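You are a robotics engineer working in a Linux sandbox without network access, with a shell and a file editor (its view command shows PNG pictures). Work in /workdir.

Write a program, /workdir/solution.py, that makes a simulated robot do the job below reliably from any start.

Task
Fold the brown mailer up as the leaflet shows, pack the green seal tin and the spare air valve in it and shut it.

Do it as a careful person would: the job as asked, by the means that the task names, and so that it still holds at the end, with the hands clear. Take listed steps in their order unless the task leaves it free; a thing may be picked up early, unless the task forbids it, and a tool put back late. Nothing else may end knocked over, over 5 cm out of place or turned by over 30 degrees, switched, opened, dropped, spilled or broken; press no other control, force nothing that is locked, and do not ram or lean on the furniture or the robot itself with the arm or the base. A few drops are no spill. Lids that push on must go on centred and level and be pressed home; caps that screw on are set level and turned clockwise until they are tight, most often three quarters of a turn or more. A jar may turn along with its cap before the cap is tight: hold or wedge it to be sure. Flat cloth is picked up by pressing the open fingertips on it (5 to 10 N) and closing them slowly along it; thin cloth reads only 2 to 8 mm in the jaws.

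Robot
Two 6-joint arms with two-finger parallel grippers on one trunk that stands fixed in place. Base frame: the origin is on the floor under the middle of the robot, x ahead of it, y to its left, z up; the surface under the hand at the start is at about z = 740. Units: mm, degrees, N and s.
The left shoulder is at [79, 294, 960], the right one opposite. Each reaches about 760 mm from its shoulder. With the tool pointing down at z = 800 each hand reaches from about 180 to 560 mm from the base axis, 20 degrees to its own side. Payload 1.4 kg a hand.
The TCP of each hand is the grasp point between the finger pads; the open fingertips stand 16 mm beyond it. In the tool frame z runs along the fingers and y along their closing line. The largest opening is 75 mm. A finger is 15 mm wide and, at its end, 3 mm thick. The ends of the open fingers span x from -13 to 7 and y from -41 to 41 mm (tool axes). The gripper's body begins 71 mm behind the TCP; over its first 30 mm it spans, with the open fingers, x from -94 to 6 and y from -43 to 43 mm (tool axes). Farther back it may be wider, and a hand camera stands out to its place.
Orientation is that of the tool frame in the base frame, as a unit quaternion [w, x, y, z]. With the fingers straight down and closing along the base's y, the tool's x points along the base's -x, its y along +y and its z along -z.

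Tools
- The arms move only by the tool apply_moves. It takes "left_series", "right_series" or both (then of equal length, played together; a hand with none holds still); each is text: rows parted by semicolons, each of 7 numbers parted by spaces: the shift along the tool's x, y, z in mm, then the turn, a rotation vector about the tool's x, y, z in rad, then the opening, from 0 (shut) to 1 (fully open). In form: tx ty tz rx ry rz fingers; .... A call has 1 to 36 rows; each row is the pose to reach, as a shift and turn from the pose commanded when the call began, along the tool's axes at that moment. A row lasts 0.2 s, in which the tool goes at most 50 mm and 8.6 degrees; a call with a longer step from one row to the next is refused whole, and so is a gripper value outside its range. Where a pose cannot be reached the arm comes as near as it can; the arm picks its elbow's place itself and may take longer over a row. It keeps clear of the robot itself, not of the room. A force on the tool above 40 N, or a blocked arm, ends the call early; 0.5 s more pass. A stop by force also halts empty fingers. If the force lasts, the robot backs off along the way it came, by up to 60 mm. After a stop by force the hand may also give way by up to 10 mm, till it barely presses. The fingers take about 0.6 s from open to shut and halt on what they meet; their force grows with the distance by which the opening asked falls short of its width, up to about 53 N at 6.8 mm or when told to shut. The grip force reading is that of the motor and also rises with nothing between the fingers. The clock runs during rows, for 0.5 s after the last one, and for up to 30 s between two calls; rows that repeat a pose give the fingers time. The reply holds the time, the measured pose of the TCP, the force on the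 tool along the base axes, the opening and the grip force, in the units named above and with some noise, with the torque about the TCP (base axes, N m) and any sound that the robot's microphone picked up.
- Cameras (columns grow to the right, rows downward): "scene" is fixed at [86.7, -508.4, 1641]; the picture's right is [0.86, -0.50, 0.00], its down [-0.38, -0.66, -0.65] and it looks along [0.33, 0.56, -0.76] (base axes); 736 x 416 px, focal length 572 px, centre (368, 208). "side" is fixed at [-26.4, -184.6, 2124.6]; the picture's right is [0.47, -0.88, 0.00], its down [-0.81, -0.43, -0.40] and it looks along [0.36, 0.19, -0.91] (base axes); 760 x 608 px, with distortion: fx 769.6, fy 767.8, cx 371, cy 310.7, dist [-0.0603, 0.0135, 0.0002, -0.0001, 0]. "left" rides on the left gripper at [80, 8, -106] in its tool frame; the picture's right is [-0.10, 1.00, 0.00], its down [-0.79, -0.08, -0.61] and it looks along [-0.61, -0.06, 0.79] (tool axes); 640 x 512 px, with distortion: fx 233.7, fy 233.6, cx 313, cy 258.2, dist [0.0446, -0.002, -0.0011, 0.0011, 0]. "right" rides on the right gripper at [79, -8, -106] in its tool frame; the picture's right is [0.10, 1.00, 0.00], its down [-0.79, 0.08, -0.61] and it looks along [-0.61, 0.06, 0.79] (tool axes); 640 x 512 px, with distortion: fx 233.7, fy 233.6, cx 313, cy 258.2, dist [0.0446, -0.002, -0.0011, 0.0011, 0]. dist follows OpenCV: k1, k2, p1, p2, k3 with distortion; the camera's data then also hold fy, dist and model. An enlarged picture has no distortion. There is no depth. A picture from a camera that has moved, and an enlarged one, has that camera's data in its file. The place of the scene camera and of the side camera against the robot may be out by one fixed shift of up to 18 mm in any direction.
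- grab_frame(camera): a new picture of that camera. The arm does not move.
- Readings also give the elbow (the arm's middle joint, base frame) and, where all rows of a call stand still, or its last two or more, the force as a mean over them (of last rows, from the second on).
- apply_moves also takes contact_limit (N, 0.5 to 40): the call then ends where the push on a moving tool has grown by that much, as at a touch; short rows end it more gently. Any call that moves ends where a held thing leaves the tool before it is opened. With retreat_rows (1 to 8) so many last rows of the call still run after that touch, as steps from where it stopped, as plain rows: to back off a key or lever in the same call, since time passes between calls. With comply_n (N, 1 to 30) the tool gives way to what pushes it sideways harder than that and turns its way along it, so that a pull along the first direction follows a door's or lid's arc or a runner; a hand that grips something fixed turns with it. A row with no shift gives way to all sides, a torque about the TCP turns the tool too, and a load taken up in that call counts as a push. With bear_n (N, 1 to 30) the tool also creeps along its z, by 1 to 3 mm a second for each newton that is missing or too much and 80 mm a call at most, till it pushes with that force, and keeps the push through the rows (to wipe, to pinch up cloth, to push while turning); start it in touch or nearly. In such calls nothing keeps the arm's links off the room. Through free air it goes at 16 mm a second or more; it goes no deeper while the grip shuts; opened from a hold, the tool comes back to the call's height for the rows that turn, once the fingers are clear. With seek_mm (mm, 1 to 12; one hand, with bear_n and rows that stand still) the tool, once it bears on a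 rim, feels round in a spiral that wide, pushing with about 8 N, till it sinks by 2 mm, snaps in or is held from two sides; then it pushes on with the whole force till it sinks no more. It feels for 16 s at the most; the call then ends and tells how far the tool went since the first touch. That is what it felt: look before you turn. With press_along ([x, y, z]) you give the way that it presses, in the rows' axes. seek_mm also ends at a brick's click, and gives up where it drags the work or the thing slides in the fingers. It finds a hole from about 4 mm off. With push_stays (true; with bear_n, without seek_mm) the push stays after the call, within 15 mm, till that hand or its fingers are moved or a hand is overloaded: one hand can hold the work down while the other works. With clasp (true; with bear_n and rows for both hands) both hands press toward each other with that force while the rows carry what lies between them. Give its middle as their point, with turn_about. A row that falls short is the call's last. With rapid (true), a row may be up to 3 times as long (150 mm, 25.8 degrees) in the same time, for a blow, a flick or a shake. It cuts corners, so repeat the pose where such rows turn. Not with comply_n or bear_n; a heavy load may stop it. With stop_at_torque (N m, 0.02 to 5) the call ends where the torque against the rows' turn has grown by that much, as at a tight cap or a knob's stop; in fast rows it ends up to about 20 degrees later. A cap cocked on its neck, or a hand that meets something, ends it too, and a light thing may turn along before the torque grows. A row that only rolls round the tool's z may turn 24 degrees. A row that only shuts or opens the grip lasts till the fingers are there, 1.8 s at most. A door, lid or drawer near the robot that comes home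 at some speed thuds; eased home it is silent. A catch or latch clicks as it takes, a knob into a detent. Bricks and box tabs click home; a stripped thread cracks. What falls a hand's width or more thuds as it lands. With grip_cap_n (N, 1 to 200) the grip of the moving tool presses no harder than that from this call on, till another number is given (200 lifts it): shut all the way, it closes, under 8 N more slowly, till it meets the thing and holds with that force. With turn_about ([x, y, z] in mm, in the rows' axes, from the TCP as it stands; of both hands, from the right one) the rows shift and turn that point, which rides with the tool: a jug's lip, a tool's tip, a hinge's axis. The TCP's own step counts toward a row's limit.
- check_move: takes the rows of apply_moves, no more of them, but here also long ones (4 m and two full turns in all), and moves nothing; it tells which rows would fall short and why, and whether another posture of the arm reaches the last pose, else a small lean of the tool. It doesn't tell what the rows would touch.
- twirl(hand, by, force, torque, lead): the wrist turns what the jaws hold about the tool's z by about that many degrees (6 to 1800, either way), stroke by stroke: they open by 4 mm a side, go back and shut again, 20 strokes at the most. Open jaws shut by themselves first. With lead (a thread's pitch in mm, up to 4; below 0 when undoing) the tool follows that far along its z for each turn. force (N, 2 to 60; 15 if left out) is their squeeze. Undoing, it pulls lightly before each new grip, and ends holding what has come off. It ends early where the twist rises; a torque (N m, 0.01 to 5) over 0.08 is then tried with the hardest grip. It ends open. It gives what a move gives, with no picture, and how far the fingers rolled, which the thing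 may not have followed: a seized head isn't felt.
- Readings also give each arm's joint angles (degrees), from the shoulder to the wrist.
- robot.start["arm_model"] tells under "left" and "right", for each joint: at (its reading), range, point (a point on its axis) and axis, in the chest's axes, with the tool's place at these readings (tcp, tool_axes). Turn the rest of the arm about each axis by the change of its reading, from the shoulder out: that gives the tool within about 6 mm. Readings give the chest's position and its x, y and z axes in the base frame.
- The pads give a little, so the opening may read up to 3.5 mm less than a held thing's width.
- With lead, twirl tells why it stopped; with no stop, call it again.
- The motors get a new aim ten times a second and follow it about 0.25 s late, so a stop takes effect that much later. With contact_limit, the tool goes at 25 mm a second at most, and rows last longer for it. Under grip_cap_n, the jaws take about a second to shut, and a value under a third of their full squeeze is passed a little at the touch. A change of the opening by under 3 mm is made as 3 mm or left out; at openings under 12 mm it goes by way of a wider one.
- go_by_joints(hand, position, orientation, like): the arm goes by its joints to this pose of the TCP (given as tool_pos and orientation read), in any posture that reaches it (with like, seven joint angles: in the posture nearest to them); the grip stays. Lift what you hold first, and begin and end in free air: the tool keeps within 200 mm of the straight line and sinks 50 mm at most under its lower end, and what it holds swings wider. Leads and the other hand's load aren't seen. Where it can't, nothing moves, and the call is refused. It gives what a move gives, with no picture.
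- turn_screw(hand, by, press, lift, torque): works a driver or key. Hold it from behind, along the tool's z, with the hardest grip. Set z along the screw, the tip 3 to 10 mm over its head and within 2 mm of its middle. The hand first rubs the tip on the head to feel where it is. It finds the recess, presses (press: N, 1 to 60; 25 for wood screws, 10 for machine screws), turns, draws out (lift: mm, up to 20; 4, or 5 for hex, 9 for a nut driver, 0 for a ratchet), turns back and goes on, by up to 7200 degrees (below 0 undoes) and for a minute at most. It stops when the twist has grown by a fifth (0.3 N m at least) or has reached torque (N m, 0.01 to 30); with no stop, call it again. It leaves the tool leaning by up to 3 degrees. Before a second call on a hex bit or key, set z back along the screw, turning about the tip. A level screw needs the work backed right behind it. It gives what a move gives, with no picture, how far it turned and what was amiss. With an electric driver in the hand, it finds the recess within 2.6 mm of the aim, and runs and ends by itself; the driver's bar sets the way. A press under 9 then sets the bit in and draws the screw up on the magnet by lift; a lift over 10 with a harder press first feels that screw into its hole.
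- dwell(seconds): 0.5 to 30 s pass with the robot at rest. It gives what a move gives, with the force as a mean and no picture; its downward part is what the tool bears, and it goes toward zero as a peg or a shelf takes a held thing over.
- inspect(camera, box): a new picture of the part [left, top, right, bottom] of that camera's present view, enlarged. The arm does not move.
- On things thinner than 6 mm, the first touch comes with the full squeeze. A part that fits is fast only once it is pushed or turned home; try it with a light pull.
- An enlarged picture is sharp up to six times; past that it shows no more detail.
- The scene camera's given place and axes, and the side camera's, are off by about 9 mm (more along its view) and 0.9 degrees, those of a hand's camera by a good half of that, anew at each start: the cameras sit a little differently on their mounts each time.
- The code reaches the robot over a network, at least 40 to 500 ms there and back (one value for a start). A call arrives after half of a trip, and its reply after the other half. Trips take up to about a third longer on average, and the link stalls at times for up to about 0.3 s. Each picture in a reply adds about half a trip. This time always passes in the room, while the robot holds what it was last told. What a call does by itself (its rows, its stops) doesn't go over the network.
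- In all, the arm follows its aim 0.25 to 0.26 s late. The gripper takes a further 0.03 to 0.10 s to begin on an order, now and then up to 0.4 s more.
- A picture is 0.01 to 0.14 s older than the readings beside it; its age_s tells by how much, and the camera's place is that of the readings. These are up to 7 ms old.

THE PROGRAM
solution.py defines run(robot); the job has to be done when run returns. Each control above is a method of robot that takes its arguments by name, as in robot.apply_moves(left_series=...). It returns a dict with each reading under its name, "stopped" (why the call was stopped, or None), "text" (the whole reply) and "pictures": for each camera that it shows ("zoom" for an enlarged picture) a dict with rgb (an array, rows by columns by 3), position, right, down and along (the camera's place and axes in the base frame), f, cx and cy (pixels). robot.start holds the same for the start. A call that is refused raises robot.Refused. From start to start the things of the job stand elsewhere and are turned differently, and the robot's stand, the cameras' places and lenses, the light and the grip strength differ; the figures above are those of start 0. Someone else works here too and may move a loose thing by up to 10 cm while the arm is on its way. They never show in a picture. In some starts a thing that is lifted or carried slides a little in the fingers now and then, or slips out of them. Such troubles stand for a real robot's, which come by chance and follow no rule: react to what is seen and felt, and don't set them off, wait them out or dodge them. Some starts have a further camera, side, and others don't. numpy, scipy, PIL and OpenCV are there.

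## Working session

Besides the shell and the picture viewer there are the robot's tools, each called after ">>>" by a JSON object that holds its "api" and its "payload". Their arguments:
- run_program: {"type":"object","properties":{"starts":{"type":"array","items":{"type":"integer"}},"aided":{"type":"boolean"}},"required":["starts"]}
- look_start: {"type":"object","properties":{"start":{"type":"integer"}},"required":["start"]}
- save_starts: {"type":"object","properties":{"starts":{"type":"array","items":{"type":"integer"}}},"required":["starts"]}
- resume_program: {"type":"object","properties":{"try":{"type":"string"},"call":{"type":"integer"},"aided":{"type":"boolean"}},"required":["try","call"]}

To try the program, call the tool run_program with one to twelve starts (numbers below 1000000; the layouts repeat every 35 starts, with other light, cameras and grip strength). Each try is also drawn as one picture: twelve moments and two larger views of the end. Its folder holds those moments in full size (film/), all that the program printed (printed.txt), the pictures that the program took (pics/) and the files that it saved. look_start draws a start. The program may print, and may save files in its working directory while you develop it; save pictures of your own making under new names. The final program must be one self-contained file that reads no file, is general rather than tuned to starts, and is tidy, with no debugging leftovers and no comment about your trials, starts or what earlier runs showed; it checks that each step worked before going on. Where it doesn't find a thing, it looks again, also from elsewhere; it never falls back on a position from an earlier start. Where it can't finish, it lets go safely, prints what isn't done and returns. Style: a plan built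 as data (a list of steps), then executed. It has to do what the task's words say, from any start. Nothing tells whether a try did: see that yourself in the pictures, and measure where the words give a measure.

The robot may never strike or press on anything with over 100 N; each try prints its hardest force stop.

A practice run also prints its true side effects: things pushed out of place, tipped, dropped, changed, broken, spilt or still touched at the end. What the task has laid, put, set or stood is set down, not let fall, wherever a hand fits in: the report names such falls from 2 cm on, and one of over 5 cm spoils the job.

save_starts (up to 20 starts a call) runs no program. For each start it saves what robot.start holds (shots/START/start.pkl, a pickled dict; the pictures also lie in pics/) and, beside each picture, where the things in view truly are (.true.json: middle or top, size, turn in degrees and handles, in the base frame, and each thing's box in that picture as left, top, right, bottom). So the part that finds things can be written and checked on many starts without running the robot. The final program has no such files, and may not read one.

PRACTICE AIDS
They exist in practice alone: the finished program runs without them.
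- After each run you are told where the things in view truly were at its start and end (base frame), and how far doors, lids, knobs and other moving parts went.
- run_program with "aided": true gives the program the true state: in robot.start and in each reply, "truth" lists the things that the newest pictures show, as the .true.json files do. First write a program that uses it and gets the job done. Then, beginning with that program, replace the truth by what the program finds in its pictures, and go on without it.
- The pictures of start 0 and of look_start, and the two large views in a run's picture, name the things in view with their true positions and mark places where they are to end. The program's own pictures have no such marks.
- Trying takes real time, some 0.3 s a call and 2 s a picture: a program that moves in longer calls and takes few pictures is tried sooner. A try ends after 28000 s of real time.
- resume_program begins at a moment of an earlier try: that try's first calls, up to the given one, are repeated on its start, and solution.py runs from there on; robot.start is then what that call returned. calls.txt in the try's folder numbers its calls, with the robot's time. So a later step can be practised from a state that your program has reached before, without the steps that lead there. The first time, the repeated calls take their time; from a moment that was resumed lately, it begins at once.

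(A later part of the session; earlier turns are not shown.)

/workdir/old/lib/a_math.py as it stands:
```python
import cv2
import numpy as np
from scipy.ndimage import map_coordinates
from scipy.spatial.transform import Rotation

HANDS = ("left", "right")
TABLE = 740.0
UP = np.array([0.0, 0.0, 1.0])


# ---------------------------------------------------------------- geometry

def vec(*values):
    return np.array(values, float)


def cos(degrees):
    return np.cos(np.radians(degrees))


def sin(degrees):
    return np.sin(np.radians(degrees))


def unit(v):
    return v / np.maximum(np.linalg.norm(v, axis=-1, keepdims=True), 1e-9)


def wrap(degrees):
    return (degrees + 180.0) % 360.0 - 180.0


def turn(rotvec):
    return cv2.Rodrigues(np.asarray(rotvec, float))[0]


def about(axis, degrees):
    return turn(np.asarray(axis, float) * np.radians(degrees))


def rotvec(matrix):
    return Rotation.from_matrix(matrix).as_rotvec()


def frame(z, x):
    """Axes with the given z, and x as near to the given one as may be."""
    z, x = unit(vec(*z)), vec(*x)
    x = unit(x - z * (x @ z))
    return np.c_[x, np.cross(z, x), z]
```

```bash
cd /workdir; ls; ls lib old/lib old/src; wc -l lib/*.py; cat lib/a_math.py lib/b_arm.py
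```

```text
L.py
calib.py
clear.py
col.py
dry.py
env.py
fingerfit.py
fingerfit2.py
fit2.py
geo.py
lib
mk.py
old
pics
plan.py
rect.py
runs
sh.py
sheet.py
shots
solution.py
src
start0
summ.py
t1.py
top.py
v
lib:
a_math.py
b_arm.py
c_view.py
d_mailer.py
dev.py
e_eyes.py
f_poses.py
g_job.py
h_plan.py

old/lib:
a_math.py
b_arm.py
c_view.py
d_mailer.py
dev.py
e_eyes.py

old/src:
base0.py
common.py
e1.py
e2.py
e3.py
e4.py
e5.py
e6.py
kin.py
x1.py
x10.py
x11.py
x12.py
x13.py
x14.py
x15.py
x16.py
x17.py
x18.py
x19.py
x2.py
x20.py
x21.py
x22.py
x23.py
x24.py
x25.py
x26.py
x27.py
x28.py
x3.py
x4.py
x5.py
x6.py
x7.py
x8.py
x9.py
   87 lib/a_math.py
  247 lib/b_arm.py
  144 lib/c_view.py
  175 lib/d_mailer.py
   86 lib/dev.py
   68 lib/e_eyes.py
  118 lib/f_poses.py
  600 lib/g_job.py
   52 lib/h_plan.py
 1577 total
"""Folds a flat mailer into a box with two arms, packs a tin and a valve in it and shuts it."""
from dataclasses import dataclass

import cv2
import numpy as np
from scipy.ndimage import map_coordinates
from scipy.spatial.transform import Rotation

LEFT, RIGHT = HANDS = ("left", "right")
SIDE = {LEFT: -1, RIGHT: 1}
OTHER = {LEFT: RIGHT, RIGHT: LEFT}
TIN, VALVE = "tin", "valve"
SIZE = {TIN: np.array([53.0, 53.0]), VALVE: np.array([31.0, 68.0])}
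TABLE = 740.0
UP = np.array([0.0, 0.0, 1.0])


class Failed(Exception):
    """A step has not had its effect."""


def require(condition, complaint):
    if not condition:
        raise Failed(complaint)


# ---------------------------------------------------------------- geometry (mm, degrees)

def vec(*values):
    return np.array(values, float)


def cos(degrees):
    return np.cos(np.radians(degrees))


def sin(degrees):
    return np.sin(np.radians(degrees))


def heading(v):
    return np.degrees(np.arctan2(v[1], v[0]))


def level(degrees):
    return vec(cos(degrees), sin(degrees), 0)


def unit(v):
    return v / np.maximum(np.linalg.norm(v, axis=-1, keepdims=True), 1e-9)


def wrap(degrees):
    return (degrees + 180.0) % 360.0 - 180.0


def turn(rotvec):
    return cv2.Rodrigues(np.asarray(rotvec, float))[0]


def about(axis, degrees):
    return turn(np.asarray(axis, float) * np.radians(degrees))


def rotvec(matrix):
    return Rotation.from_matrix(matrix).as_rotvec()


def frame(z, x):
    """Axes with the given z, and x as near to the given one as may be."""
    z, x = unit(vec(*z)), vec(*x)
    x = unit(x - z * (x @ z))
    return np.c_[x, np.cross(z, x), z]


def refine(residuals, x, mean, spread, scale, rounds=3):
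    """Robust Gauss-Newton steps under a Gaussian prior; gives the estimate and its information."""
    prior = np.diag(spread ** -2.0)
    for _ in range(rounds):
        r = residuals(x)
        J = np.array([(residuals(x + 0.01 * e) - r) / 0.01 for e in np.eye(len(x))]).T
        weight = 1 / (scale ** 2 + r ** 2)
        information = J.T @ (J * weight[:, None]) + prior
        x = x - np.linalg.solve(information, J.T @ (weight * r) + prior @ (x - mean))
    return x, information


# ---------------------------------------------------------------- the arms

UPPER_ARM, FOREARM, WRIST_LINK, SHOULDER_OFFSET, ELBOW_BEND = 264.0, 252.2, 74.1, 20.0, 13.8
WRIST_IN_TOOL = vec(-44, 0, -166.2)
TIP = vec(-1, 0, 16)
JOINT_LOW, JOINT_HIGH = vec(-140, -80, 20, -86, -84, -115), vec(140, 116, 170, 86, 84, 115)
FRICTION_LAG = vec(0.0, 0.35, 0.35, 0.75, 0.65, 0.7)
STIFFNESS = vec(300, 200, 200, 17, 17, 12)
# Joint offsets (degrees), give of shoulder, elbow and wrist under weight, tool offset (mm).
CALIBRATION_SPREAD = vec(1, 1.5, 1.5, 2.5, 2.5, 3, 0.3, 0.6, 0.8, 1.5, 1.5, 1.5)


class Arm:
    """Kinematics of one arm, with what is known of its errors. Joint angles are in degrees."""

    def __init__(self, hand):
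        self.hand = hand
        self.shoulder = vec(60, -300 * SIDE[hand], 960)
        self.calibration = np.zeros(len(CALIBRATION_SPREAD))
        self.mount = np.zeros(6)
        self.command = None
        self.aim = None
        self.of = TIP
        self.push = np.zeros(3)
        self.opening = 1.0
        self.lead = np.zeros(6)
        self.trim = np.zeros(6)

    def solve(self, p, R):
        w = p + R @ WRIST_IN_TOOL - self.shoulder
        yaw = heading(w)
        out, across, z = level(yaw), level(yaw + 90), R[:, 2]
        lean = np.degrees(np.arctan2(z @ out, z[2])) % 360
        side = np.degrees(np.arcsin(np.clip(z @ across, -1, 1)))
        r, h = w @ out - SHOULDER_OFFSET - WRIST_LINK * sin(lean), w[2] - WRIST_LINK * cos(lean)
        bend = (r * r + h * h - UPPER_ARM ** 2 - FOREARM ** 2) / (2 * UPPER_ARM * FOREARM)
        elbow = np.degrees(np.arccos(np.clip(bend, -1, 1)))
        lift = np.degrees(np.arctan2(r, h) - np.arctan2(FOREARM * sin(elbow), UPPER_ARM + FOREARM * cos(elbow)))
        x = out * cos(lean) - UP * sin(lean)
        roll = np.degrees(np.arctan2(R[:, 0] @ np.cross(z, x), R[:, 0] @ x))
        return vec(yaw, lift, elbow + ELBOW_BEND, lean - lift - elbow - ELBOW_BEND, side, roll)

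    def chain(self, q):
        """The places of shoulder, elbow, forearm's end and wrist, and the tool's axes."""
        out, across = level(q[0]), level(q[0] + 90)
        points, lean = [self.shoulder + SHOULDER_OFFSET * out], q[1] + q[2] + q[3]
        for length, angle in ((UPPER_ARM, q[1]), (FOREARM, q[1] + q[2] - ELBOW_BEND), (WRIST_LINK, lean)):
            points.append(points[-1] + length * (out * sin(angle) + UP * cos(angle)))
        z = (out * sin(lean) + UP * cos(lean)) * cos(q[4]) + across * sin(q[4])
        x = out * cos(lean) - UP * sin(lean)
        x = x * cos(q[5]) + np.cross(z, x) * sin(q[5])
        return np.array(points), np.c_[x, np.cross(z, x), z]

    def forward(self, q):
        points, R = self.chain(q)
        return points[3] - R @ WRIST_IN_TOOL, R

    def error(self, q, calibration):
        points, R = self.chain(q)
        reach = (np.r_[points, [points[3] + 56 * R[:, 2]]] @ level(q[0])) / 100
        load = [sum(mass * (reach[at] - reach[joint]) for at, mass in ((1, 1.0), (2, 0.8), (4, 1.0)) if at > joint)
                for joint in range(3)]
        return calibration[:6] + np.r_[0, calibration[6:9] * (load - vec(10, 4, 0)), 0, 0]

    def true_pose(self, q, calibration=None):
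        """Where the tool really is when the motors read q."""
        calibration = self.calibration if calibration is None else calibration
        p, R = self.forward(q + self.error(q, calibration))
        return p + R @ calibration[9:], R

    def motors(self, p, R):
        """The motor readings at which the tool really is at this pose."""
        q = self.solve(p - R @ self.calibration[9:], R)
        return q - self.error(q - self.calibration[:6], self.calibration)

    def strain(self, q, push, of):
        """How far the soft joints must be sent beyond q for a point of the tool to push with this force."""
        if not push.any():
            return np.zeros(6)
        tips = np.array([p + R @ of for p, R in map(self.forward, [q, *(q + 0.1 * np.eye(6))])])
        torque = (tips[1:] - tips[0]) @ push / 1000 / np.radians(0.1)
        return np.degrees(torque / STIFFNESS)

    def slack(self, pose):
        """Degrees left to the nearest joint limit."""
        q = self.motors(pose.p, pose.R)
        return min((q - JOINT_LOW).min(), (JOINT_HIGH - q).min())


class Pose:
    """A tool pose in the base frame, the fingers' opening in mm (None keeps it) and the fingertip's push in N."""

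    def __init__(self, point, axes, gap=None, of=TIP, push=(0, 0, 0)):
        self.p, self.R, self.gap, self.of, self.push = point - axes @ of, axes, gap, of, vec(*push)

    def at(self, of):
        return self.p + self.R @ of

    @property
    def tip(self):
        return self.at(self.of)

    def moved(self, shift=(0, 0, 0), gap=None, push=(0, 0, 0)):
        return Pose(self.tip + shift, self.R, self.gap if gap is None else gap, self.of, push)

    def turned(self, centre, rotation, gap=None, push=(0, 0, 0)):
        return Pose(centre + rotation @ (self.tip - centre), rotation @ self.R, gap, self.of, push)


class Body:
    """Moves both arms through true poses and keeps their readings."""

    def __init__(self, robot):
        self.robot = robot
        self.arms = {hand: Arm(hand) for hand in HANDS}
        self.reply = robot.start
        self.clicks = 0
        for hand, arm in self.arms.items():
            arm.opening = self.gap(hand) / 75
            self.resync(hand)

    def reading(self, hand):
        w, x, y, z = self.reply[hand + "_orientation"]
        return vec(*self.reply[hand + "_tool_pos"]), Rotation.from_quat([x, y, z, w]).as_matrix()

    def joints(self, hand):
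        return self.arms[hand].solve(*self.reading(hand))

    def pose(self, hand):
        arm = self.arms[hand]
        p, R = arm.true_pose(self.joints(hand))
        return Pose(p + R @ arm.of, R, of=arm.of)

    def aimed(self, hand):
        arm = self.arms[hand]
        p, R = arm.true_pose(arm.aim)
        return Pose(p + R @ arm.of, R, of=arm.of, push=arm.push)

    def lag(self, hand):
        """How far the fingertip stands from where it was sent."""
        return self.pose(hand).tip - self.aimed(hand).tip

    def gap(self, hand):
        return self.reply[hand + "_finger_gap"]

    def resync(self, hand):
        arm = self.arms[hand]
        arm.command, arm.aim = self.reading(hand), self.joints(hand)
        arm.lead, arm.push = np.zeros(6), np.zeros(3)

    def jump(self, hand, pose):
        """Goes to a pose in free air by the joints, which also fixes the commanded pose."""
        arm = self.arms[hand]
        q = arm.motors(pose.p, pose.R)
        p, R = arm.forward(q)
        x, y, z, w = Rotation.from_matrix(R).as_quat()
        self.take(self.robot.go_by_joints(hand=hand, position=[float(v) for v in p],
                                          orientation=[float(v) for v in (w, x, y, z)]))
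        arm.command, arm.aim, arm.lead, arm.push = (p, R), q, np.zeros(6), np.zeros(3)

    def rows(self, paths, step, swing):
        """Cuts the paths into rows of joint angles and openings, played together."""
        now = {hand: (self.aimed(hand), self.arms[hand].opening) for hand in paths}
        rows = {hand: [] for hand in paths}
        for i in range(max(map(len, paths.values()))):
            legs, count = {}, 1
            for hand, path in paths.items():
                (a, opening), b, arm = now[hand], path[min(i, len(path) - 1)], self.arms[hand]
                qa, qb = arm.motors(a.p, a.R), arm.motors(b.p, b.R)
                turned = rotvec(a.R.T @ b.R)
                way, angle = np.linalg.norm(b.tip - a.at(b.of)), np.degrees(np.linalg.norm(turned))
                if swing:
                    stations = [arm.forward(qa + f * (qb - qa)) for f in np.linspace(0, 1, 7)]
                    way = 6 * max(np.linalg.norm(v[0] - u[0]) for u, v in zip(stations, stations[1:]))
                    angle = 6 * np.degrees(max(np.linalg.norm(rotvec(u[1].T @ v[1])) for u, v in zip(stations, stations[1:])))
                change = np.linalg.norm(b.push - a.push)
                count = max(count, int(np.ceil(max(way / step, angle / 6.5, change / (4 + step / 4)))))
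                now[hand] = b, opening if b.gap is None else b.gap / 75
                legs[hand] = a, b, qa, qb, turned, opening
            for hand, (a, b, qa, qb, turned, opening) in legs.items():
                for f in np.arange(1, count + 1) / count:
                    at = Pose(a.at(b.of) + f * (b.tip - a.at(b.of)), a.R @ turn(f * turned), of=b.of)
                    q = qa + f * (qb - qa) if swing else self.arms[hand].motors(at.p, at.R)
                    rows[hand].append((q, opening + f * (now[hand][1] - opening), a.push + f * (b.push - a.push), b.of))
        return rows

    def move(self, paths, step=25, swing=False, hold=0, **options):
        """Leads the fingertips along straight lines (or, with swing, by the joints)."""
        paths = {hand: path if isinstance(path, list) else [path] for hand, path in paths.items()}
        rows = {hand: row + row[-1:] * hold for hand, row in self.rows(paths, step, swing).items()}
        sent = {}
        for hand, row in rows.items():
            arm, sent[hand] = self.arms[hand], []
            before, lead = arm.aim, arm.lead
            for q, opening, push, arm.of in row:
                lead = np.clip(lead + 3 * (q - before), -FRICTION_LAG, FRICTION_LAG)
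                sent[hand].append((arm.forward(q + lead + arm.trim + arm.strain(q, push, arm.of)), opening, q, lead, push))
                before = q
        self.play(sent, options)

    def play(self, sent, options):
        while any(sent.values()):
            count = min(36, *map(len, sent.values()))
            for hand, row in sent.items():
                R0 = self.arms[hand].command[1]
                count = min([count] + [i for i in range(1, count) if np.trace(R0.T @ row[i][0][1]) < -0.6])
            series = {}
            for hand, row in sent.items():
                p0, R0 = self.arms[hand].command
                lines, last = [], (p0, R0)
                for (p, R), opening, *_ in row[:count]:
                    shift, turned = p - last[0], rotvec(last[1].T @ R)
                    part = min(1, 49 / (np.linalg.norm(shift) + 1e-9), 0.148 / (np.linalg.norm(turned) + 1e-9))
                    last = last[0] + part * shift, last[1] @ turn(part * turned)
                    numbers = *(R0.T @ (last[0] - p0)), *rotvec(R0.T @ last[1]), np.clip(opening, 0, 1)
                    lines.append(" ".join(f"{v:.5f}" for v in numbers))
                series[hand + "_series"] = "; ".join(lines)
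                arm = self.arms[hand]
                arm.command, (_, arm.opening, arm.aim, arm.lead, arm.push) = last, row[count - 1]
            self.take(self.robot.apply_moves(**series, **options))
            stopped = self.reply["stopped"]
            if stopped:
                for hand in sent:
                    self.resync(hand)
                require("held thing" in stopped, stopped)
                count = max(1, min(count, int(stopped.split("row ")[1].split()[0])))
            sent = {hand: row[count:] for hand, row in sent.items()}

    def take(self, reply):
        self.reply = reply
        self.clicks += any("heard" in line and "click" in line for line in reply["text"].splitlines())

    def wait(self, seconds):
        self.take(self.robot.dwell(seconds=seconds))

    def settle(self, *hands, within=1.0):
        """Trims the commands till the free fingertips stand where they were sent."""
        for _ in range(4):
            off = [hand for hand in hands if np.linalg.norm(self.lag(hand)) > within]
            if not off:
                return
            for hand in off:
                arm = self.arms[hand]
                arm.trim = np.clip(arm.trim + 0.9 * (arm.aim - self.joints(hand)), -3, 3)
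            self.move({hand: self.aimed(hand) for hand in off})
```

```bash
cd /workdir; cat lib/c_view.py lib/d_mailer.py
```

```text
# ---------------------------------------------------------------- pictures

CELL = 3.0
MAP_X, MAP_Y = np.arange(0, 950, CELL), np.arange(-800, 800, CELL)
MOUNT_SPREAD = vec(5, 5, 5, 0.5, 0.5, 0.5)
FINGER_DEPTH = vec(1.7, 0, -2.9, 0, 0, 0)
FINGER_SLANT = vec((-10.8, 10.9), (-14.6, 6.9), (-20.1, -0.1), (-25.8, -9.1), (-32.3, -19.1), (-38.2, -28.1), (-43.1, -35.1))
FINGER_BACK = vec((2.4, 11.9), (3.6, 4.9), (5.0, -3.1), (6.4, -11.1), (9.5, -19.1), (13.7, -29.1), (17.8, -39.1), (21.5, -48.1))


class View:
    """A picture with its camera's lens and place, and which of its pixels show card, table or the green tin."""

    def __init__(self, picture):
        self.focal = vec(picture["f"], picture.get("fy", picture["f"]))
        self.centre = vec(picture["cx"], picture["cy"])
        self.dist = vec(*picture.get("dist", (0, 0, 0, 0, 0)))
        u, _, v = np.linalg.svd(np.c_[picture["right"], picture["down"], picture["along"]])
        self.place = vec(*picture["position"]), u @ v
        red, green, blue = cv2.split(cv2.GaussianBlur(np.asarray(picture["rgb"], np.float32), (0, 0), 0.6))
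        tint = (red - blue) / (red + blue + 20)
        self.tint = tint - np.median(tint[abs(tint - 0.02) < 0.1])
        self.warmth = self.tint * (red + blue + 20)
        self.light = np.maximum(np.maximum(red, green), blue)
        self.green = (2 * green - red - blue) / (2 * green + red + blue + 40) > 0.08
        self.card = (self.tint > 0.09) & ~self.green
        self.table = (self.tint < -0.08) & (self.tint > -0.36) & ~self.green
        self.evidence = np.select([self.card, self.table], [1.0, -1.0], -0.1).astype(np.float32)

    def project(self, points, place=None):
        p, R = place or self.place
        local = (points - p) @ R
        depth = np.maximum(local[..., 2], 1e-3)
        x, y = np.clip(local[..., 0] / depth, -2.5, 2.5), np.clip(local[..., 1] / depth, -2.5, 2.5)
        k1, k2, p1, p2, k3 = self.dist
        r2 = x * x + y * y
        k = 1 + r2 * (k1 + r2 * (k2 + r2 * k3))
        bent = x * k + 2 * p1 * x * y + p2 * (r2 + 2 * x * x), y * k + p1 * (r2 + 2 * y * y) + 2 * p2 * x * y
        return np.stack(bent, -1) * self.focal + self.centre

    def normals(self, points, tangents, place=None):
        uv = self.project(points, place)
        along = unit(self.project(points + tangents, place) - uv)
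        return uv, np.c_[-along[:, 1], along[:, 0]]

    def from_above(self, height, *images):
        """The images as maps of the plane at this height over the table (rows along y, columns along x)."""
        uv = self.project(np.stack(np.broadcast_arrays(MAP_X, MAP_Y[:, None], TABLE + height), -1))
        return [np.nan_to_num(sample(image, uv)) for image in images]


def sample(image, uv):
    return map_coordinates(np.asarray(image, np.float32), [uv[..., 1], uv[..., 0]], order=1, cval=np.nan)


def peaks(scores, offsets, least):
    """For each row, the offset of its best score to a part of a step, and whether it counts."""
    scores = np.nan_to_num(scores)
    best = scores.argmax(1)
    at, rows = np.clip(best, 1, scores.shape[1] - 2), np.arange(len(best))
    a, b, c = scores[rows, at - 1], scores[rows, at], scores[rows, at + 1]
    part = np.clip(0.5 * (a - c) / np.minimum(a - 2 * b + c, -1e-6), -0.5, 0.5)
    return offsets[at] + part * (offsets[1] - offsets[0]), (b > least) & (at == best)


def displaced(place, change):
    p, R = place
    return p + change[:3], turn(np.radians(change[3:6])) @ R


def finger_outline(gap):
    points, tangents = [], []
    for side in (-1, 1):
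        slant = np.c_[FINGER_SLANT[:, 0], np.full(len(FINGER_SLANT), side * gap / 2), FINGER_SLANT[:, 1]]
        back = np.c_[np.full(len(FINGER_BACK), 7.0), side * (gap / 2 + FINGER_BACK[:, 0]), FINGER_BACK[:, 1]]
        for line, sense in ((slant, side), (back, -side)):
            for a, b in zip(line, line[1:]):
                points += [a + f * (b - a) for f in (0.125, 0.375, 0.625, 0.875)]
                tangents += [sense * unit(b - a)] * 4
        points += [vec(7, side * (gap / 2 + y), 14.7) for y in (1.2, 1.4, 1.6, 1.8)]
        tangents += [vec(0, -1, 0)] * 4
    return np.array(points), np.array(tangents)


def fit_mount(view, nominal, gap):
    """How the hand camera really sits, from the outline of the open fingers; None if they aren't clear."""
    points, tangents = finger_outline(gap)
    mount = np.zeros(6)
    for reach in (22, 12, 6, 3, 2):
        uv, normals = view.normals(points, tangents, displaced(nominal, mount))
        offsets = np.arange(-reach - 3, reach + 3.1, 0.5)
        line = sample(view.light, uv[:, None] + normals[:, None] * offsets[:, None])
        dark_inside = line[:, 2:-10] < np.minimum(100, 0.7 * line[:, 10:-2])
        shift, found = peaks((line[:, 7:-5] - line[:, 5:-7]) * dark_inside, offsets[6:-6], 12)
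        seen = uv + normals * shift[:, None]

        def residuals(x):
            return ((view.project(points, displaced(nominal, x)) - seen) * normals).sum(1)[found]

        mount, _ = refine(residuals, mount, 0, MOUNT_SPREAD, reach / 5)
    return mount + FINGER_DEPTH if found.sum() > 85 and np.median(abs(residuals(mount))) < 0.35 else None


def blobs(mask):
    """The connected parts of a map as arrays of their cells' places, largest first."""
    count, labels, stats, _ = cv2.connectedComponentsWithStats(mask.astype(np.uint8), connectivity=4)
    for label in sorted(range(1, count), key=lambda i: -stats[i, cv2.CC_STAT_AREA]):
        if stats[label, cv2.CC_STAT_AREA] >= 50:
            rows, columns = np.nonzero(labels == label)
            yield np.c_[MAP_X[columns], MAP_Y[rows]], labels == label


def find_table(views):
    """How far ahead the near edge of the table lies."""
    votes = sum(view.from_above(0, view.table)[0] for view in views)
    cells, _ = next(blobs(cv2.morphologyEx(np.uint8(votes > 0.5), cv2.MORPH_OPEN, np.ones((5, 5)))), (None, None))
    require(cells is not None and len(cells) > 10000, "the table is not in view")
    near = [cells[cells[:, 1] == y, 0].min() for y in np.unique(cells[:, 1])[::5]]
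    return np.percentile(near, 30)


def find_thing(view, name):
    """Middle and heading of the tin or the valve where it lies clear in the picture, else None."""
    ground = view.table | view.card
    thing, ground = view.from_above(10, view.green if name == TIN else ~ground & ~view.green, ground)
    thing = cv2.morphologyEx(np.uint8(thing > 0.5), cv2.MORPH_CLOSE, np.ones((3, 3)))
    thing = cv2.morphologyEx(thing, cv2.MORPH_OPEN, np.ones((3, 3)))
    found = []
    for cells, mask in blobs(thing):
        if len(cells) < 700:
            rim = (cv2.dilate(np.uint8(mask), np.ones((7, 7))) - cv2.dilate(np.uint8(mask), np.ones((3, 3)))) > 0
            (_, _), sides, _ = cv2.minAreaRect(np.float32(cells))
            middle = cv2.convexHull(np.float32(cells))
            moments = cv2.moments(middle)
            centre = vec(moments["m10"], moments["m01"]) / max(moments["m00"], 1)
            camera = view.place[0]
            smear = 19 * np.linalg.norm(centre - camera[:2]) / (camera[2] - TABLE)
            excess = np.sort(sides) + CELL - SIZE[name]
            if ground[rim].mean() > 0.85 and excess.min() > -9 and excess.max() < 9 + smear and smear < 35:
                yaw = heading((moments["mu20"] - moments["mu02"], 2 * moments["mu11"])) / 2
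                found.append((smear, centre, yaw))
    return min(found, key=lambda each: each[0]) if found else None


# ---------------------------------------------------------------- the mailer
# Its frame: origin on the table under the middle of the base, x to its right, y toward the lid.

BOARD = 3.0
BACK_CREASE, FRONT_CREASE, LID_CREASE = vec(0, 51.5, 1.5), vec(0, -51.5, 1.5), vec(0, 51.5, 62.5)
BLANK_MIDDLE, BLANK_RADIUS = vec(0, 35, 0), 240.0
CAMERA_SPREAD = vec(0.8, 0.8, 0.8, 0.25, 0.25, 0.25)


def blank_panels():
    """Name -> (parent, point on the crease, axis of folding up, outline in the flat blank)."""
    def both(half):
        return half + [(-x, y) for x, y in half[::-1]]

    panels = {
        "base": (None, (0, 51.5), (-1, 0), both([(93.3, -51.5), (93.3, 51.5)])),
        "front": ("base", (0, -51.5), (-1, 0), both([(4, -103), (9, -107), (10.7, -112.8), (91, -112.8), (91, -51.5)])),
        "back": ("base", (0, 51.5), (1, 0), both([(91, 51.5), (91, 113.4)])),
        "lid": ("back", (0, 112.5), (1, 0), both([(83, 112.5), (83, 213.6)])),
        "flap": ("lid", (0, 212), (1, 0), both([(77.8, 212), (77.8, 249), (75.3, 258.6), (67.8, 265.8), (58, 268.4)])),
    }
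    ear = [(90, 55.2), (134.5, 55.2), (138, 58.7), (138, 95.2), (113.6, 109.3), (90, 110.8)]
    wing = [(82, 116.5), (91.5, 117.6), (101, 120.7), (110, 127.4), (121, 139.3), (134.6, 158.8), (134.6, 188.5), (82, 207.3)]
    for hand, s in SIDE.items():
        for name, parent, hinge, outline in (
                ("front ear", "front", 90, [(x, -y) for x, y in ear]),
                ("back ear", "back", 90, ear),
                ("wing", "lid", 82, wing),
                ("outer", "base", 93.3, [(93.3, -53.2), (155, -53.2), (155, 53.2), (93.3, 53.2)]),
                ("top", hand + " outer", 154.4, [(154.4, -48.8), (161.1, -48.8), (161.1, 48.8), (154.4, 48.8)]),
                ("inner", hand + " top", 161.1, [(161.1, -48.6), (221, -46.1), (221, 46.1), (161.1, 48.6)])):
            panels[f"{hand} {name}"] = parent, (s * hinge, 0), (0, -s), [(s * x, y) for x, y in outline]
    return panels


def panel_rim(outline, step=5.0):
    """Rows of point and tangent round both faces of a panel."""
    corners = np.c_[vec(*outline), np.zeros(len(outline))]
    rows = [np.r_[a + f * (b - a), unit(b - a)] for a, b in zip(corners, np.roll(corners, -1, 0))
            for f in np.linspace(0, 1, max(1, int(np.linalg.norm(b - a) / step)), endpoint=False)]
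    return np.array([rows + vec(0, 0, z, 0, 0, 0) for z in (-BOARD / 2, BOARD / 2)])


PANELS = blank_panels()
RIMS = {name: panel_rim(panel[3]) for name, panel in PANELS.items()}


class Mailer:
    """Where the mailer lies and how far each crease is folded. While tipped, it lies on its back wall."""

    def __init__(self, place, angles=None, tipped=False):
        self.place, self.tipped = vec(*place), tipped
        self.angles = {**dict.fromkeys(PANELS, 0.0), **(angles or {})}

    def changed(self, values, names=()):
        return Mailer(values[:3], {**self.angles, **dict(zip(names, values[3:]))}, self.tipped)

    @property
    def axes(self):
        return about(UP, self.place[2])

    def point(self, local):
        return vec(*self.place[:2], TABLE) + self.axes @ local

    def local(self, point):
        return (point - self.point((0, 0, 0))) @ self.axes

    def tool(self, hand, point, along, camera, gap=None, push=(0, 0, 0), of=TIP):
        """A tool pose from the fingertip's place, the fingers' direction and the camera's side; mirrored for the left."""
        mirror = vec(SIDE[hand], 1, 1)
        axes = self.axes @ frame(mirror * along, mirror * camera)
        return Pose(self.point(mirror * point), axes, gap, of, self.axes @ (mirror * push))

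    def rims(self):
        """For each panel, the points and tangents round its faces in the base frame."""
        frames, rims = {None: (self.axes, self.point((0, 0, BOARD / 2)))}, []
        angles = {**self.angles, "base": self.angles["back"] * self.tipped}
        for name, (parent, hinge, axis, _) in PANELS.items():
            (R, p), hinge, fold = frames[parent], vec(*hinge, 0), about((*axis, 0), angles[name])
            R, p = frames[name] = R @ fold, p + R @ (hinge - fold @ hinge)
            rims.append(np.concatenate([p + RIMS[name][..., :3] @ R.T, RIMS[name][..., 3:] @ R.T], -1))
        return rims

    def outline(self):
        rows = np.concatenate([rim.reshape(-1, 6) for rim in self.rims()])
        return rows[:, :3], rows[:, 3:]

    def silhouette(self, shape, project):
        mask, rims = np.zeros(shape, np.uint8), self.rims()
        pixels = np.int32(np.round(8 * project(np.concatenate([rim.reshape(-1, 6)[:, :3] for rim in rims]))))
        for faces in np.split(pixels, np.cumsum([2 * rim.shape[1] for rim in rims])[:-1]):
            cv2.fillConvexPoly(mask, cv2.convexHull(faces), 1, shift=3)
        return mask

    def agreement(self, views):
        return sum(float((view.evidence * self.silhouette(view.card.shape, view.project)).sum()) for view in views)


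def match_blank(evidence, yaws):
    """The flat blank that best explains a map of the table, and which share of it is seen."""
    half, best = int((BLANK_RADIUS + 90) / CELL), (-np.inf, None)
    padded = np.pad(np.float32(evidence), half)
    for yaw in yaws:
        inside = Mailer((0, 0, yaw)).silhouette((2 * half + 1,) * 2, lambda points: points[:, :2] / CELL + half)
        template = np.float32(2.0 * inside - cv2.dilate(inside, np.ones((21, 21))))
        _, score, _, (column, row) = cv2.minMaxLoc(cv2.matchTemplate(padded, template, cv2.TM_CCORR))
        if score / inside.sum() > best[0]:
            best = score / inside.sum(), Mailer((MAP_X[column], MAP_Y[row], wrap(yaw)))
    return best[1], best[0]


def find_edges(view, mailer, place, reach):
    """Which outline points lie on the silhouette, with their outward normals and where the picture has them."""
    uv, normals = view.normals(*mailer.outline(), place)
    mask = mailer.silhouette(view.card.shape, lambda points: view.project(points, place))
    index, uv, normals = np.tile(np.arange(len(uv)), 2), np.r_[uv, uv], np.r_[normals, -normals]
    free = (sample(mask, uv + 1.8 * normals) < 0.1) & (sample(mask, uv + 5 * normals) < 0.1)
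    index, uv, normals = index[free], uv[free], normals[free]
    offsets = np.arange(-reach - 3, reach + 3.1, 0.5)
    spots = uv[:, None] + normals[:, None] * offsets[:, None]
    warmth, tint, light = (sample(image, spots) for image in (view.warmth, view.tint, view.light))
    background = (tint[:, 12:] < -0.06) | ((tint[:, 12:] < 0.05) & (light[:, 12:] > 110))
    contrast = (warmth[:, 5:-7] - warmth[:, 7:-5]) * (tint[:, 2:-10] > 0.07) * background
    shift, found = peaks(contrast * np.exp(-(offsets[6:-6] / reach) ** 2 / 2), offsets[6:-6], 4)
    return index[found], normals[found], (uv + normals * shift[:, None])[found]


def fit_camera(view, mailer):
    """The camera's true place against the mailer, with its information; None where the edges don't fit."""
    change, points = np.zeros(6), mailer.outline()[0]
    for reach in (22, 13, 7, 4, 3):
        index, normals, seen = find_edges(view, mailer, displaced(view.place, change), reach)
        if len(index) < 60:
            return None

        def residuals(x):
            return ((view.project(points[index], displaced(view.place, x)) - seen) * normals).sum(1)

        change, information = refine(residuals, change, 0, vec(30, 30, 30, 10, 10, 10), reach / 6)
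    return (displaced(view.place, change), information) if np.median(abs(residuals(change))) < 0.5 else None


def fit_mailer(views, guess, loose):
    """The mailer as the pictures show it. The loose creases may be far from the guess, the others a little."""
    names = [*loose, *(name for name, angle in guess.angles.items() if angle and name not in loose)]
    x = np.r_[guess.place, [guess.angles[name] for name in names]]
    spread = np.r_[15, 15, 8, np.full(len(loose), 30), np.full(len(names) - len(loose), 4)]
    start = x.copy()
    for scale in (0.5, 0.25, 0.1):
        for i in range(3 + len(loose)):
            trials = [x + step * scale * spread[i] * np.eye(len(x))[i] for step in (0, -1, 1, -2, 2, -3, 3, -4, 4)]
            x = max(trials, key=lambda y: guess.changed(y, names).agreement(views) - 15 * np.sum(((y - start) / spread) ** 2))
    count = len(x)
    start, x = (np.r_[y, np.zeros(6 * len(views))] for y in (start, x))
    spread = np.r_[spread, np.tile(CAMERA_SPREAD, len(views))]
    for reach in (10, 6, 4, 3):
        def places(y):
            return [displaced(view.place, change) for view, change in zip(views, y[count:].reshape(-1, 6))]

        edges = [find_edges(view, guess.changed(x, names), place, reach) for view, place in zip(views, places(x))]

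        def residuals(y):
            points = guess.changed(y, names).outline()[0]
            return np.concatenate([((view.project(points[index], place) - seen) * normals).sum(1) / 3
                                   for view, place, (index, normals, seen) in zip(views, places(y), edges)])

        require(sum(len(index) for index, _, _ in edges) > 50, "the mailer is not in view")
        x, information = refine(residuals, x, start, spread, reach / 6, 2)
    mailer = guess.changed(x, names)
    masks = [mailer.silhouette(view.card.shape, lambda p: view.project(p, place)) > 0 for view, place in zip(views, places(x))]
    wrong, right = (sum(getattr(view, kind)[mask].sum() for view, mask in zip(views, masks)) for kind in ("table", "card"))
    mailer.misfit, mailer.sigma, mailer.changes = wrong / (right + 1), dict(zip(names, np.sqrt(np.diag(np.linalg.inv(information)))[3:])), x[count:].reshape(-1, 6)
    return mailer
```

```bash
cd /workdir; cat lib/e_eyes.py lib/f_poses.py lib/h_plan.py
```

```text
# ---------------------------------------------------------------- the hands' cameras

class Eyes:
    """Takes pictures with the hands' cameras and calibrates the arms on the flat blank."""

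    def __init__(self, body):
        self.body = body
        self.nominal = {}
        self.sightings = []

    def grab(self, camera):
        return View(self.body.robot.grab_frame(camera=camera)["pictures"][camera])

    def look(self, hand):
        """A picture whose camera stands where the calibration puts it, with the motor angles."""
        view, arm = self.grab(hand), self.body.arms[hand]
        place, axes = view.place
        if hand not in self.nominal:
            p, R = self.body.reading(hand)
            self.nominal[hand] = R.T @ (place - p), R.T @ axes
        R = axes @ self.nominal[hand][1].T
        view.q = arm.solve(place - R @ self.nominal[hand][0], R)
        view.place = self.camera(hand, view.q)
        return view

    def camera(self, hand, q, calibration=None):
        arm = self.body.arms[hand]
        p, R = arm.true_pose(q, calibration)
        offset, axes = displaced(self.nominal[hand], arm.mount)
        return p + R @ offset, R @ axes

    def find_mount(self, hand, view):
        mount = fit_mount(view, self.nominal[hand], self.body.gap(hand))
        if mount is not None:
            self.body.arms[hand].mount = mount
            view.place = self.camera(hand, view.q)
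        return mount is not None

    def sight_blank(self, hand, view, blank):
        """Adds one picture of the flat blank to the calibration, and corrects the blank's place."""
        evidence, = view.from_above(BOARD, 1.0 * view.card - view.table)
        apparent, share = match_blank(evidence, blank.place[2] + np.arange(-14, 15, 2))
        fit = fit_camera(view, apparent) if share > 0.2 else None
        if fit is not None:
            (p, R), information = fit
            spread = np.linalg.inv(information) + np.diag(vec(0.5, 0.5, 0.5, 0.15, 0.15, 0.15) ** 2)
            weight = np.linalg.cholesky(np.linalg.inv(spread)).T
            self.sightings.append((hand, view.q, apparent.local(p), apparent.axes.T @ R, weight))
            self.calibrate(blank)

    def misses(self, x):
        """For each sighting, how far these calibrations and this place of the blank miss it, in its own spreads."""
        count, rows = len(CALIBRATION_SPREAD), []
        blank = Mailer(x[2 * count:])
        for hand, q, place, axes, weight in self.sightings:
            p, R = self.camera(hand, q, x[count * HANDS.index(hand):][:count])
            rows.append(weight @ np.r_[p - blank.point(place), np.degrees(rotvec(R @ (blank.axes @ axes).T))])
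        return np.array(rows)

    def calibrate(self, blank):
        left, right = (self.body.arms[hand] for hand in HANDS)
        x = np.r_[left.calibration, right.calibration, blank.place]
        spread = 3 * np.r_[CALIBRATION_SPREAD, CALIBRATION_SPREAD, 50, 50, 20]
        x, _ = refine(lambda y: self.misses(y).ravel() / 3, x, np.r_[0 * x[:-3], blank.place], spread, 1.0)
        left.calibration, right.calibration, blank.place = np.split(x, [len(CALIBRATION_SPREAD), len(x) - 3])
        self.miss = np.sqrt((self.misses(x) ** 2).mean(1))


# ---------------------------------------------------------------- poses of the hands
# Those that take a hand are written for the right one and mirrored for the left.

X_AXIS = vec(1, 0, 0)


def pointing(point, camera, lean, gap=None, push=(0, 0, 0)):
    """Fingers down, leaning toward the camera, which stands at this heading from them."""
    side = level(camera)
    return Pose(point, frame(-side * sin(lean) - UP * cos(lean), side), gap, push=push)


def lookout(hand, x, y, gap=75):
    """Open fingers that point at this place on the table from the hand's own side."""
    s = SIDE[hand]
    return Pose(vec(x - 95, y - 170 * s, TABLE + 150), frame((0.35, 0.55 * s, -0.75), (-0.5, -0.8 * s, 0)), gap)


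def calibration_tour(hand, x, y):
    s = -SIDE[hand]
    for ahead, aside, height, yaw, inward, forward in (
            (0, 20, 110, 0, 0, 0), (0, 40, 50, -45, 0, 0), (-20, 40, 50, 0, 35, 0), (0, 20, 50, 90, 30, 0),
            (0, 40, 50, 60, 0, 0), (20, 40, 50, 0, -5, 35), (-60, 70, 50, 20, -15, -5), (-30, 90, 60, -10, 50, 10)):
        axes = about(X_AXIS, -s * inward) @ about((0, 1, 0), -forward) @ about(UP, -s * yaw) @ np.diag([-1.0, 1, -1])
        yield Pose(vec(np.clip(x, 350, 410) + ahead, s * (aside + max(s * y, -20)), TABLE + height), axes, 75)


def slider(hand, point, press=0):
    """A shut fingertip that slides the blank."""
    return Pose(point, frame((0.3, 0.4 * SIDE[hand], -1), (-1, -0.2 * SIDE[hand], 0)), 0, push=(0, 0, -press))


def back_pin(m, height, press=0, y=92, lean=52):
    """A shut fingertip that pins the back wall to the table."""
    return m.tool(RIGHT, (15, y, height), (-0.25, -sin(lean), -cos(lean)), X_AXIS, 0, (0, -press / 8, -press), vec(-1, 3, 16))


def lifter(m, y, height, pitch=-3, inward=0, press=0, lean=0):
    """A shut fingertip at the blank's front edge."""
    along = (-sin(lean), sin(pitch) * cos(lean), -cos(pitch) * cos(lean))
    return m.tool(RIGHT, (25, y, height), along, X_AXIS, 0, (0, inward, -press), vec(-1, -3, 16))


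def lifter_on_arc(m, angle, radius=164.3, pitch=-3, radial=0, along=0, lean=0, floor=-2):
    """The same fingertip on its way round the back crease."""
    return lifter(m, BACK_CREASE[1] - radius * cos(angle), floor + radius * sin(angle), pitch,
                  radial * cos(angle) + along * sin(angle), radial * sin(angle) - along * cos(angle), lean)


def front_grip(m, hand, angle, gap=None, press=0, up=33, x=20, lean=44, tipped=0):
    """Jaws on the front wall, which stands at this angle to the table."""
    rise = vec(0, -cos(angle), sin(angle))
    foot = BACK_CREASE + vec(x, -103 * cos(tipped), 103 * sin(tipped))
    return m.tool(hand, foot + up * rise, -rise * cos(lean) - X_AXIS * sin(lean), X_AXIS, gap, (0, 0, -press))


def leaning(m, hand, point, outward, forward, camera, gap=0, push=(0, 0, 0)):
    along = (-np.tan(np.radians(outward)), np.tan(np.radians(forward)), -1)
    return m.tool(hand, point, along, level(camera), gap, push)


def ear_pusher(m, hand, end, angle, forward, camera, radius, height, force=0):
    """A shut fingertip behind the front (end -1) or back (end 1) ear, folded so far."""
    point = (90 + radius * cos(angle) + 8 * sin(angle), end * (51.5 - radius * sin(angle) + 8 * cos(angle)), height)
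    return leaning(m, hand, point, 48, forward, camera, push=force * vec(-sin(angle), -end * cos(angle), 0))


def straddle(m, hand, x, height, outward=0, gap=0, push=(0, 0, 0), forward=30, y=-16):
    """Jaws across a side wall, placed by the inner fingertip."""
    pose = leaning(m, hand, (x, y, height), outward, forward, -90, gap, push)
    across = pose.R[:, 1] * np.sign(pose.R[:, 1] @ m.axes[:, 0] * SIDE[hand])
    return pose.moved(across * gap / 2, push=pose.push)


def side_raiser(m, hand, angle, outward, gap, force=1.5):
    """The inner fingertip under the side flap, raised so far."""
    x, height = 93.3 + 92 * cos(angle) + 4 * sin(angle), 1.5 + 92 * sin(angle) - 4 * cos(angle)
    return straddle(m, hand, x, height, outward, gap, force * vec(-sin(angle), 0, cos(angle)))


def side_roller(m, hand, angle, outward, gap, force=3):
    """The inner fingertip on the inner wall, rolled so far over the outer one."""
    centre = vec(np.interp(angle, (0, 180), (93.3, 86.6)), np.interp(angle, (0, 90, 180), (63, 66, 63)))
    x, height = centre + 33 * vec(-sin(angle), cos(angle)) + 2.5 * vec(cos(angle), sin(angle))
    return straddle(m, hand, x, height, outward, gap, -force * vec(cos(angle), 0, sin(angle)))


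def side_grip(m, hand, height, gap=0, press=0, forward=32, y=-16):
    """Jaws centred on a standing side wall."""
    return straddle(m, hand, 90 - gap / 2, height, 0, gap, (0, 0, -press), forward, y)


def rails(m, hand, y, height, gap, press=0, x=97):
    """The fingers' slanted sides on the top edges of both ears; pressed down, they erect front and back."""
    return m.tool(hand, (x, y, height), (-sin(56), 0, -cos(56)), UP, gap, (0, 0, -press), vec(-23, 0, -5))


def lid_grip(m, hand, flap, up, x, lean, gap=None, press=0):
    """Jaws on the tuck flap, folded so far, over the upright lid; below the crease they hold the lid too."""
    rise = vec(0, -sin(flap), cos(flap))
    return m.tool(hand, LID_CREASE + vec(x, 0, 99.5) + up * rise, -rise * cos(lean) - X_AXIS * sin(lean), X_AXIS, gap, (0, 0, -press))


def wing_pusher(m, hand, angle, radius=32, behind=7, up=62, force=0):
    """A shut fingertip behind a wing of the upright lid, folded so far."""
    point = LID_CREASE + vec(82 + radius * cos(angle) + behind * sin(angle), behind * cos(angle) - radius * sin(angle), up)
    return m.tool(hand, point, (-sin(58), 0, -cos(58)), (0, -0.3, 1), 0, force * vec(-sin(angle), -cos(angle), 0))


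def roof_grip(m, hand, lid, flap, gap=None, above=0, press=0):
    """Upright jaws over the flap's crease, the front fingertip on the flap and the other on the lid."""
    tip = LID_CREASE + 99.5 * vec(0, -sin(lid), cos(lid)) + 38 * vec(0, -sin(lid + flap), cos(lid + flap))
    tip = tip + (2 + above) * vec(0, cos(lid + flap), sin(lid + flap))
    if gap is None:
        gap = ((LID_CREASE - tip) @ vec(0, cos(lid), sin(lid)) + BOARD / 2) / cos(lid)
    return m.tool(hand, tip + vec(5, gap / 2, 0), (-sin(32), 0, -cos(32)), X_AXIS, gap, (0, 0, -press), vec(6, 0, 16))


# ---------------------------------------------------------------- the plan

@dataclass
class Step:
    name: str
    action: object
    arguments: tuple = ()
    tries: int = 3


PLAN = [
    Step("find the blank and calibrate", Job.survey),
    Step("make room: the valve", Job.clear, (VALVE,), 5),
    Step("make room: the tin", Job.clear, (TIN,), 5),
    Step("turn the blank", Job.turn_blank),
    Step("raise the back wall", Job.raise_back),
    Step("raise the front wall", Job.raise_front),
    Step("fold the left ears in", Job.fold_ears, (LEFT, -70)),
    Step("fold the right ears in", Job.fold_ears, (RIGHT, -35)),
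    Step("raise and lock the right side", Job.lock_first_side, (RIGHT,)),
    Step("raise and lock the left side", Job.lock_second_side, (LEFT,)),
    Step("pack the valve", Job.pack, (VALVE, 33), 5),
    Step("pack the tin", Job.pack, (TIN, 25), 5),
    Step("fold the right wing", Job.fold_wing, (RIGHT,)),
    Step("fold the left wing", Job.fold_wing, (LEFT,)),
    Step("fold the tuck flap", Job.fold_flap, (RIGHT,)),
    Step("tuck the flap in", Job.tuck_flap, (RIGHT,)),
    Step("press the lid home", Job.press_lid, (RIGHT,)),
]


def carry_out(step, job, refusal):
    for _ in range(step.tries):
        try:
            step.action(job, *step.arguments)
            return True
        except (Failed, refusal) as trouble:
            print(f"{step.name}: {trouble}")
        try:
            job.let_go()
        except (Failed, refusal) as trouble:
            print(f"letting go: {trouble}")
    return False


def run(robot):
    job = Job(robot)
    for number, step in enumerate(PLAN):
        if not carry_out(step, job, robot.Refused):
            print("Not done:", "; ".join(rest.name for rest in PLAN[number:]))
            return
    print("The mailer is folded, packed and shut.")
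```

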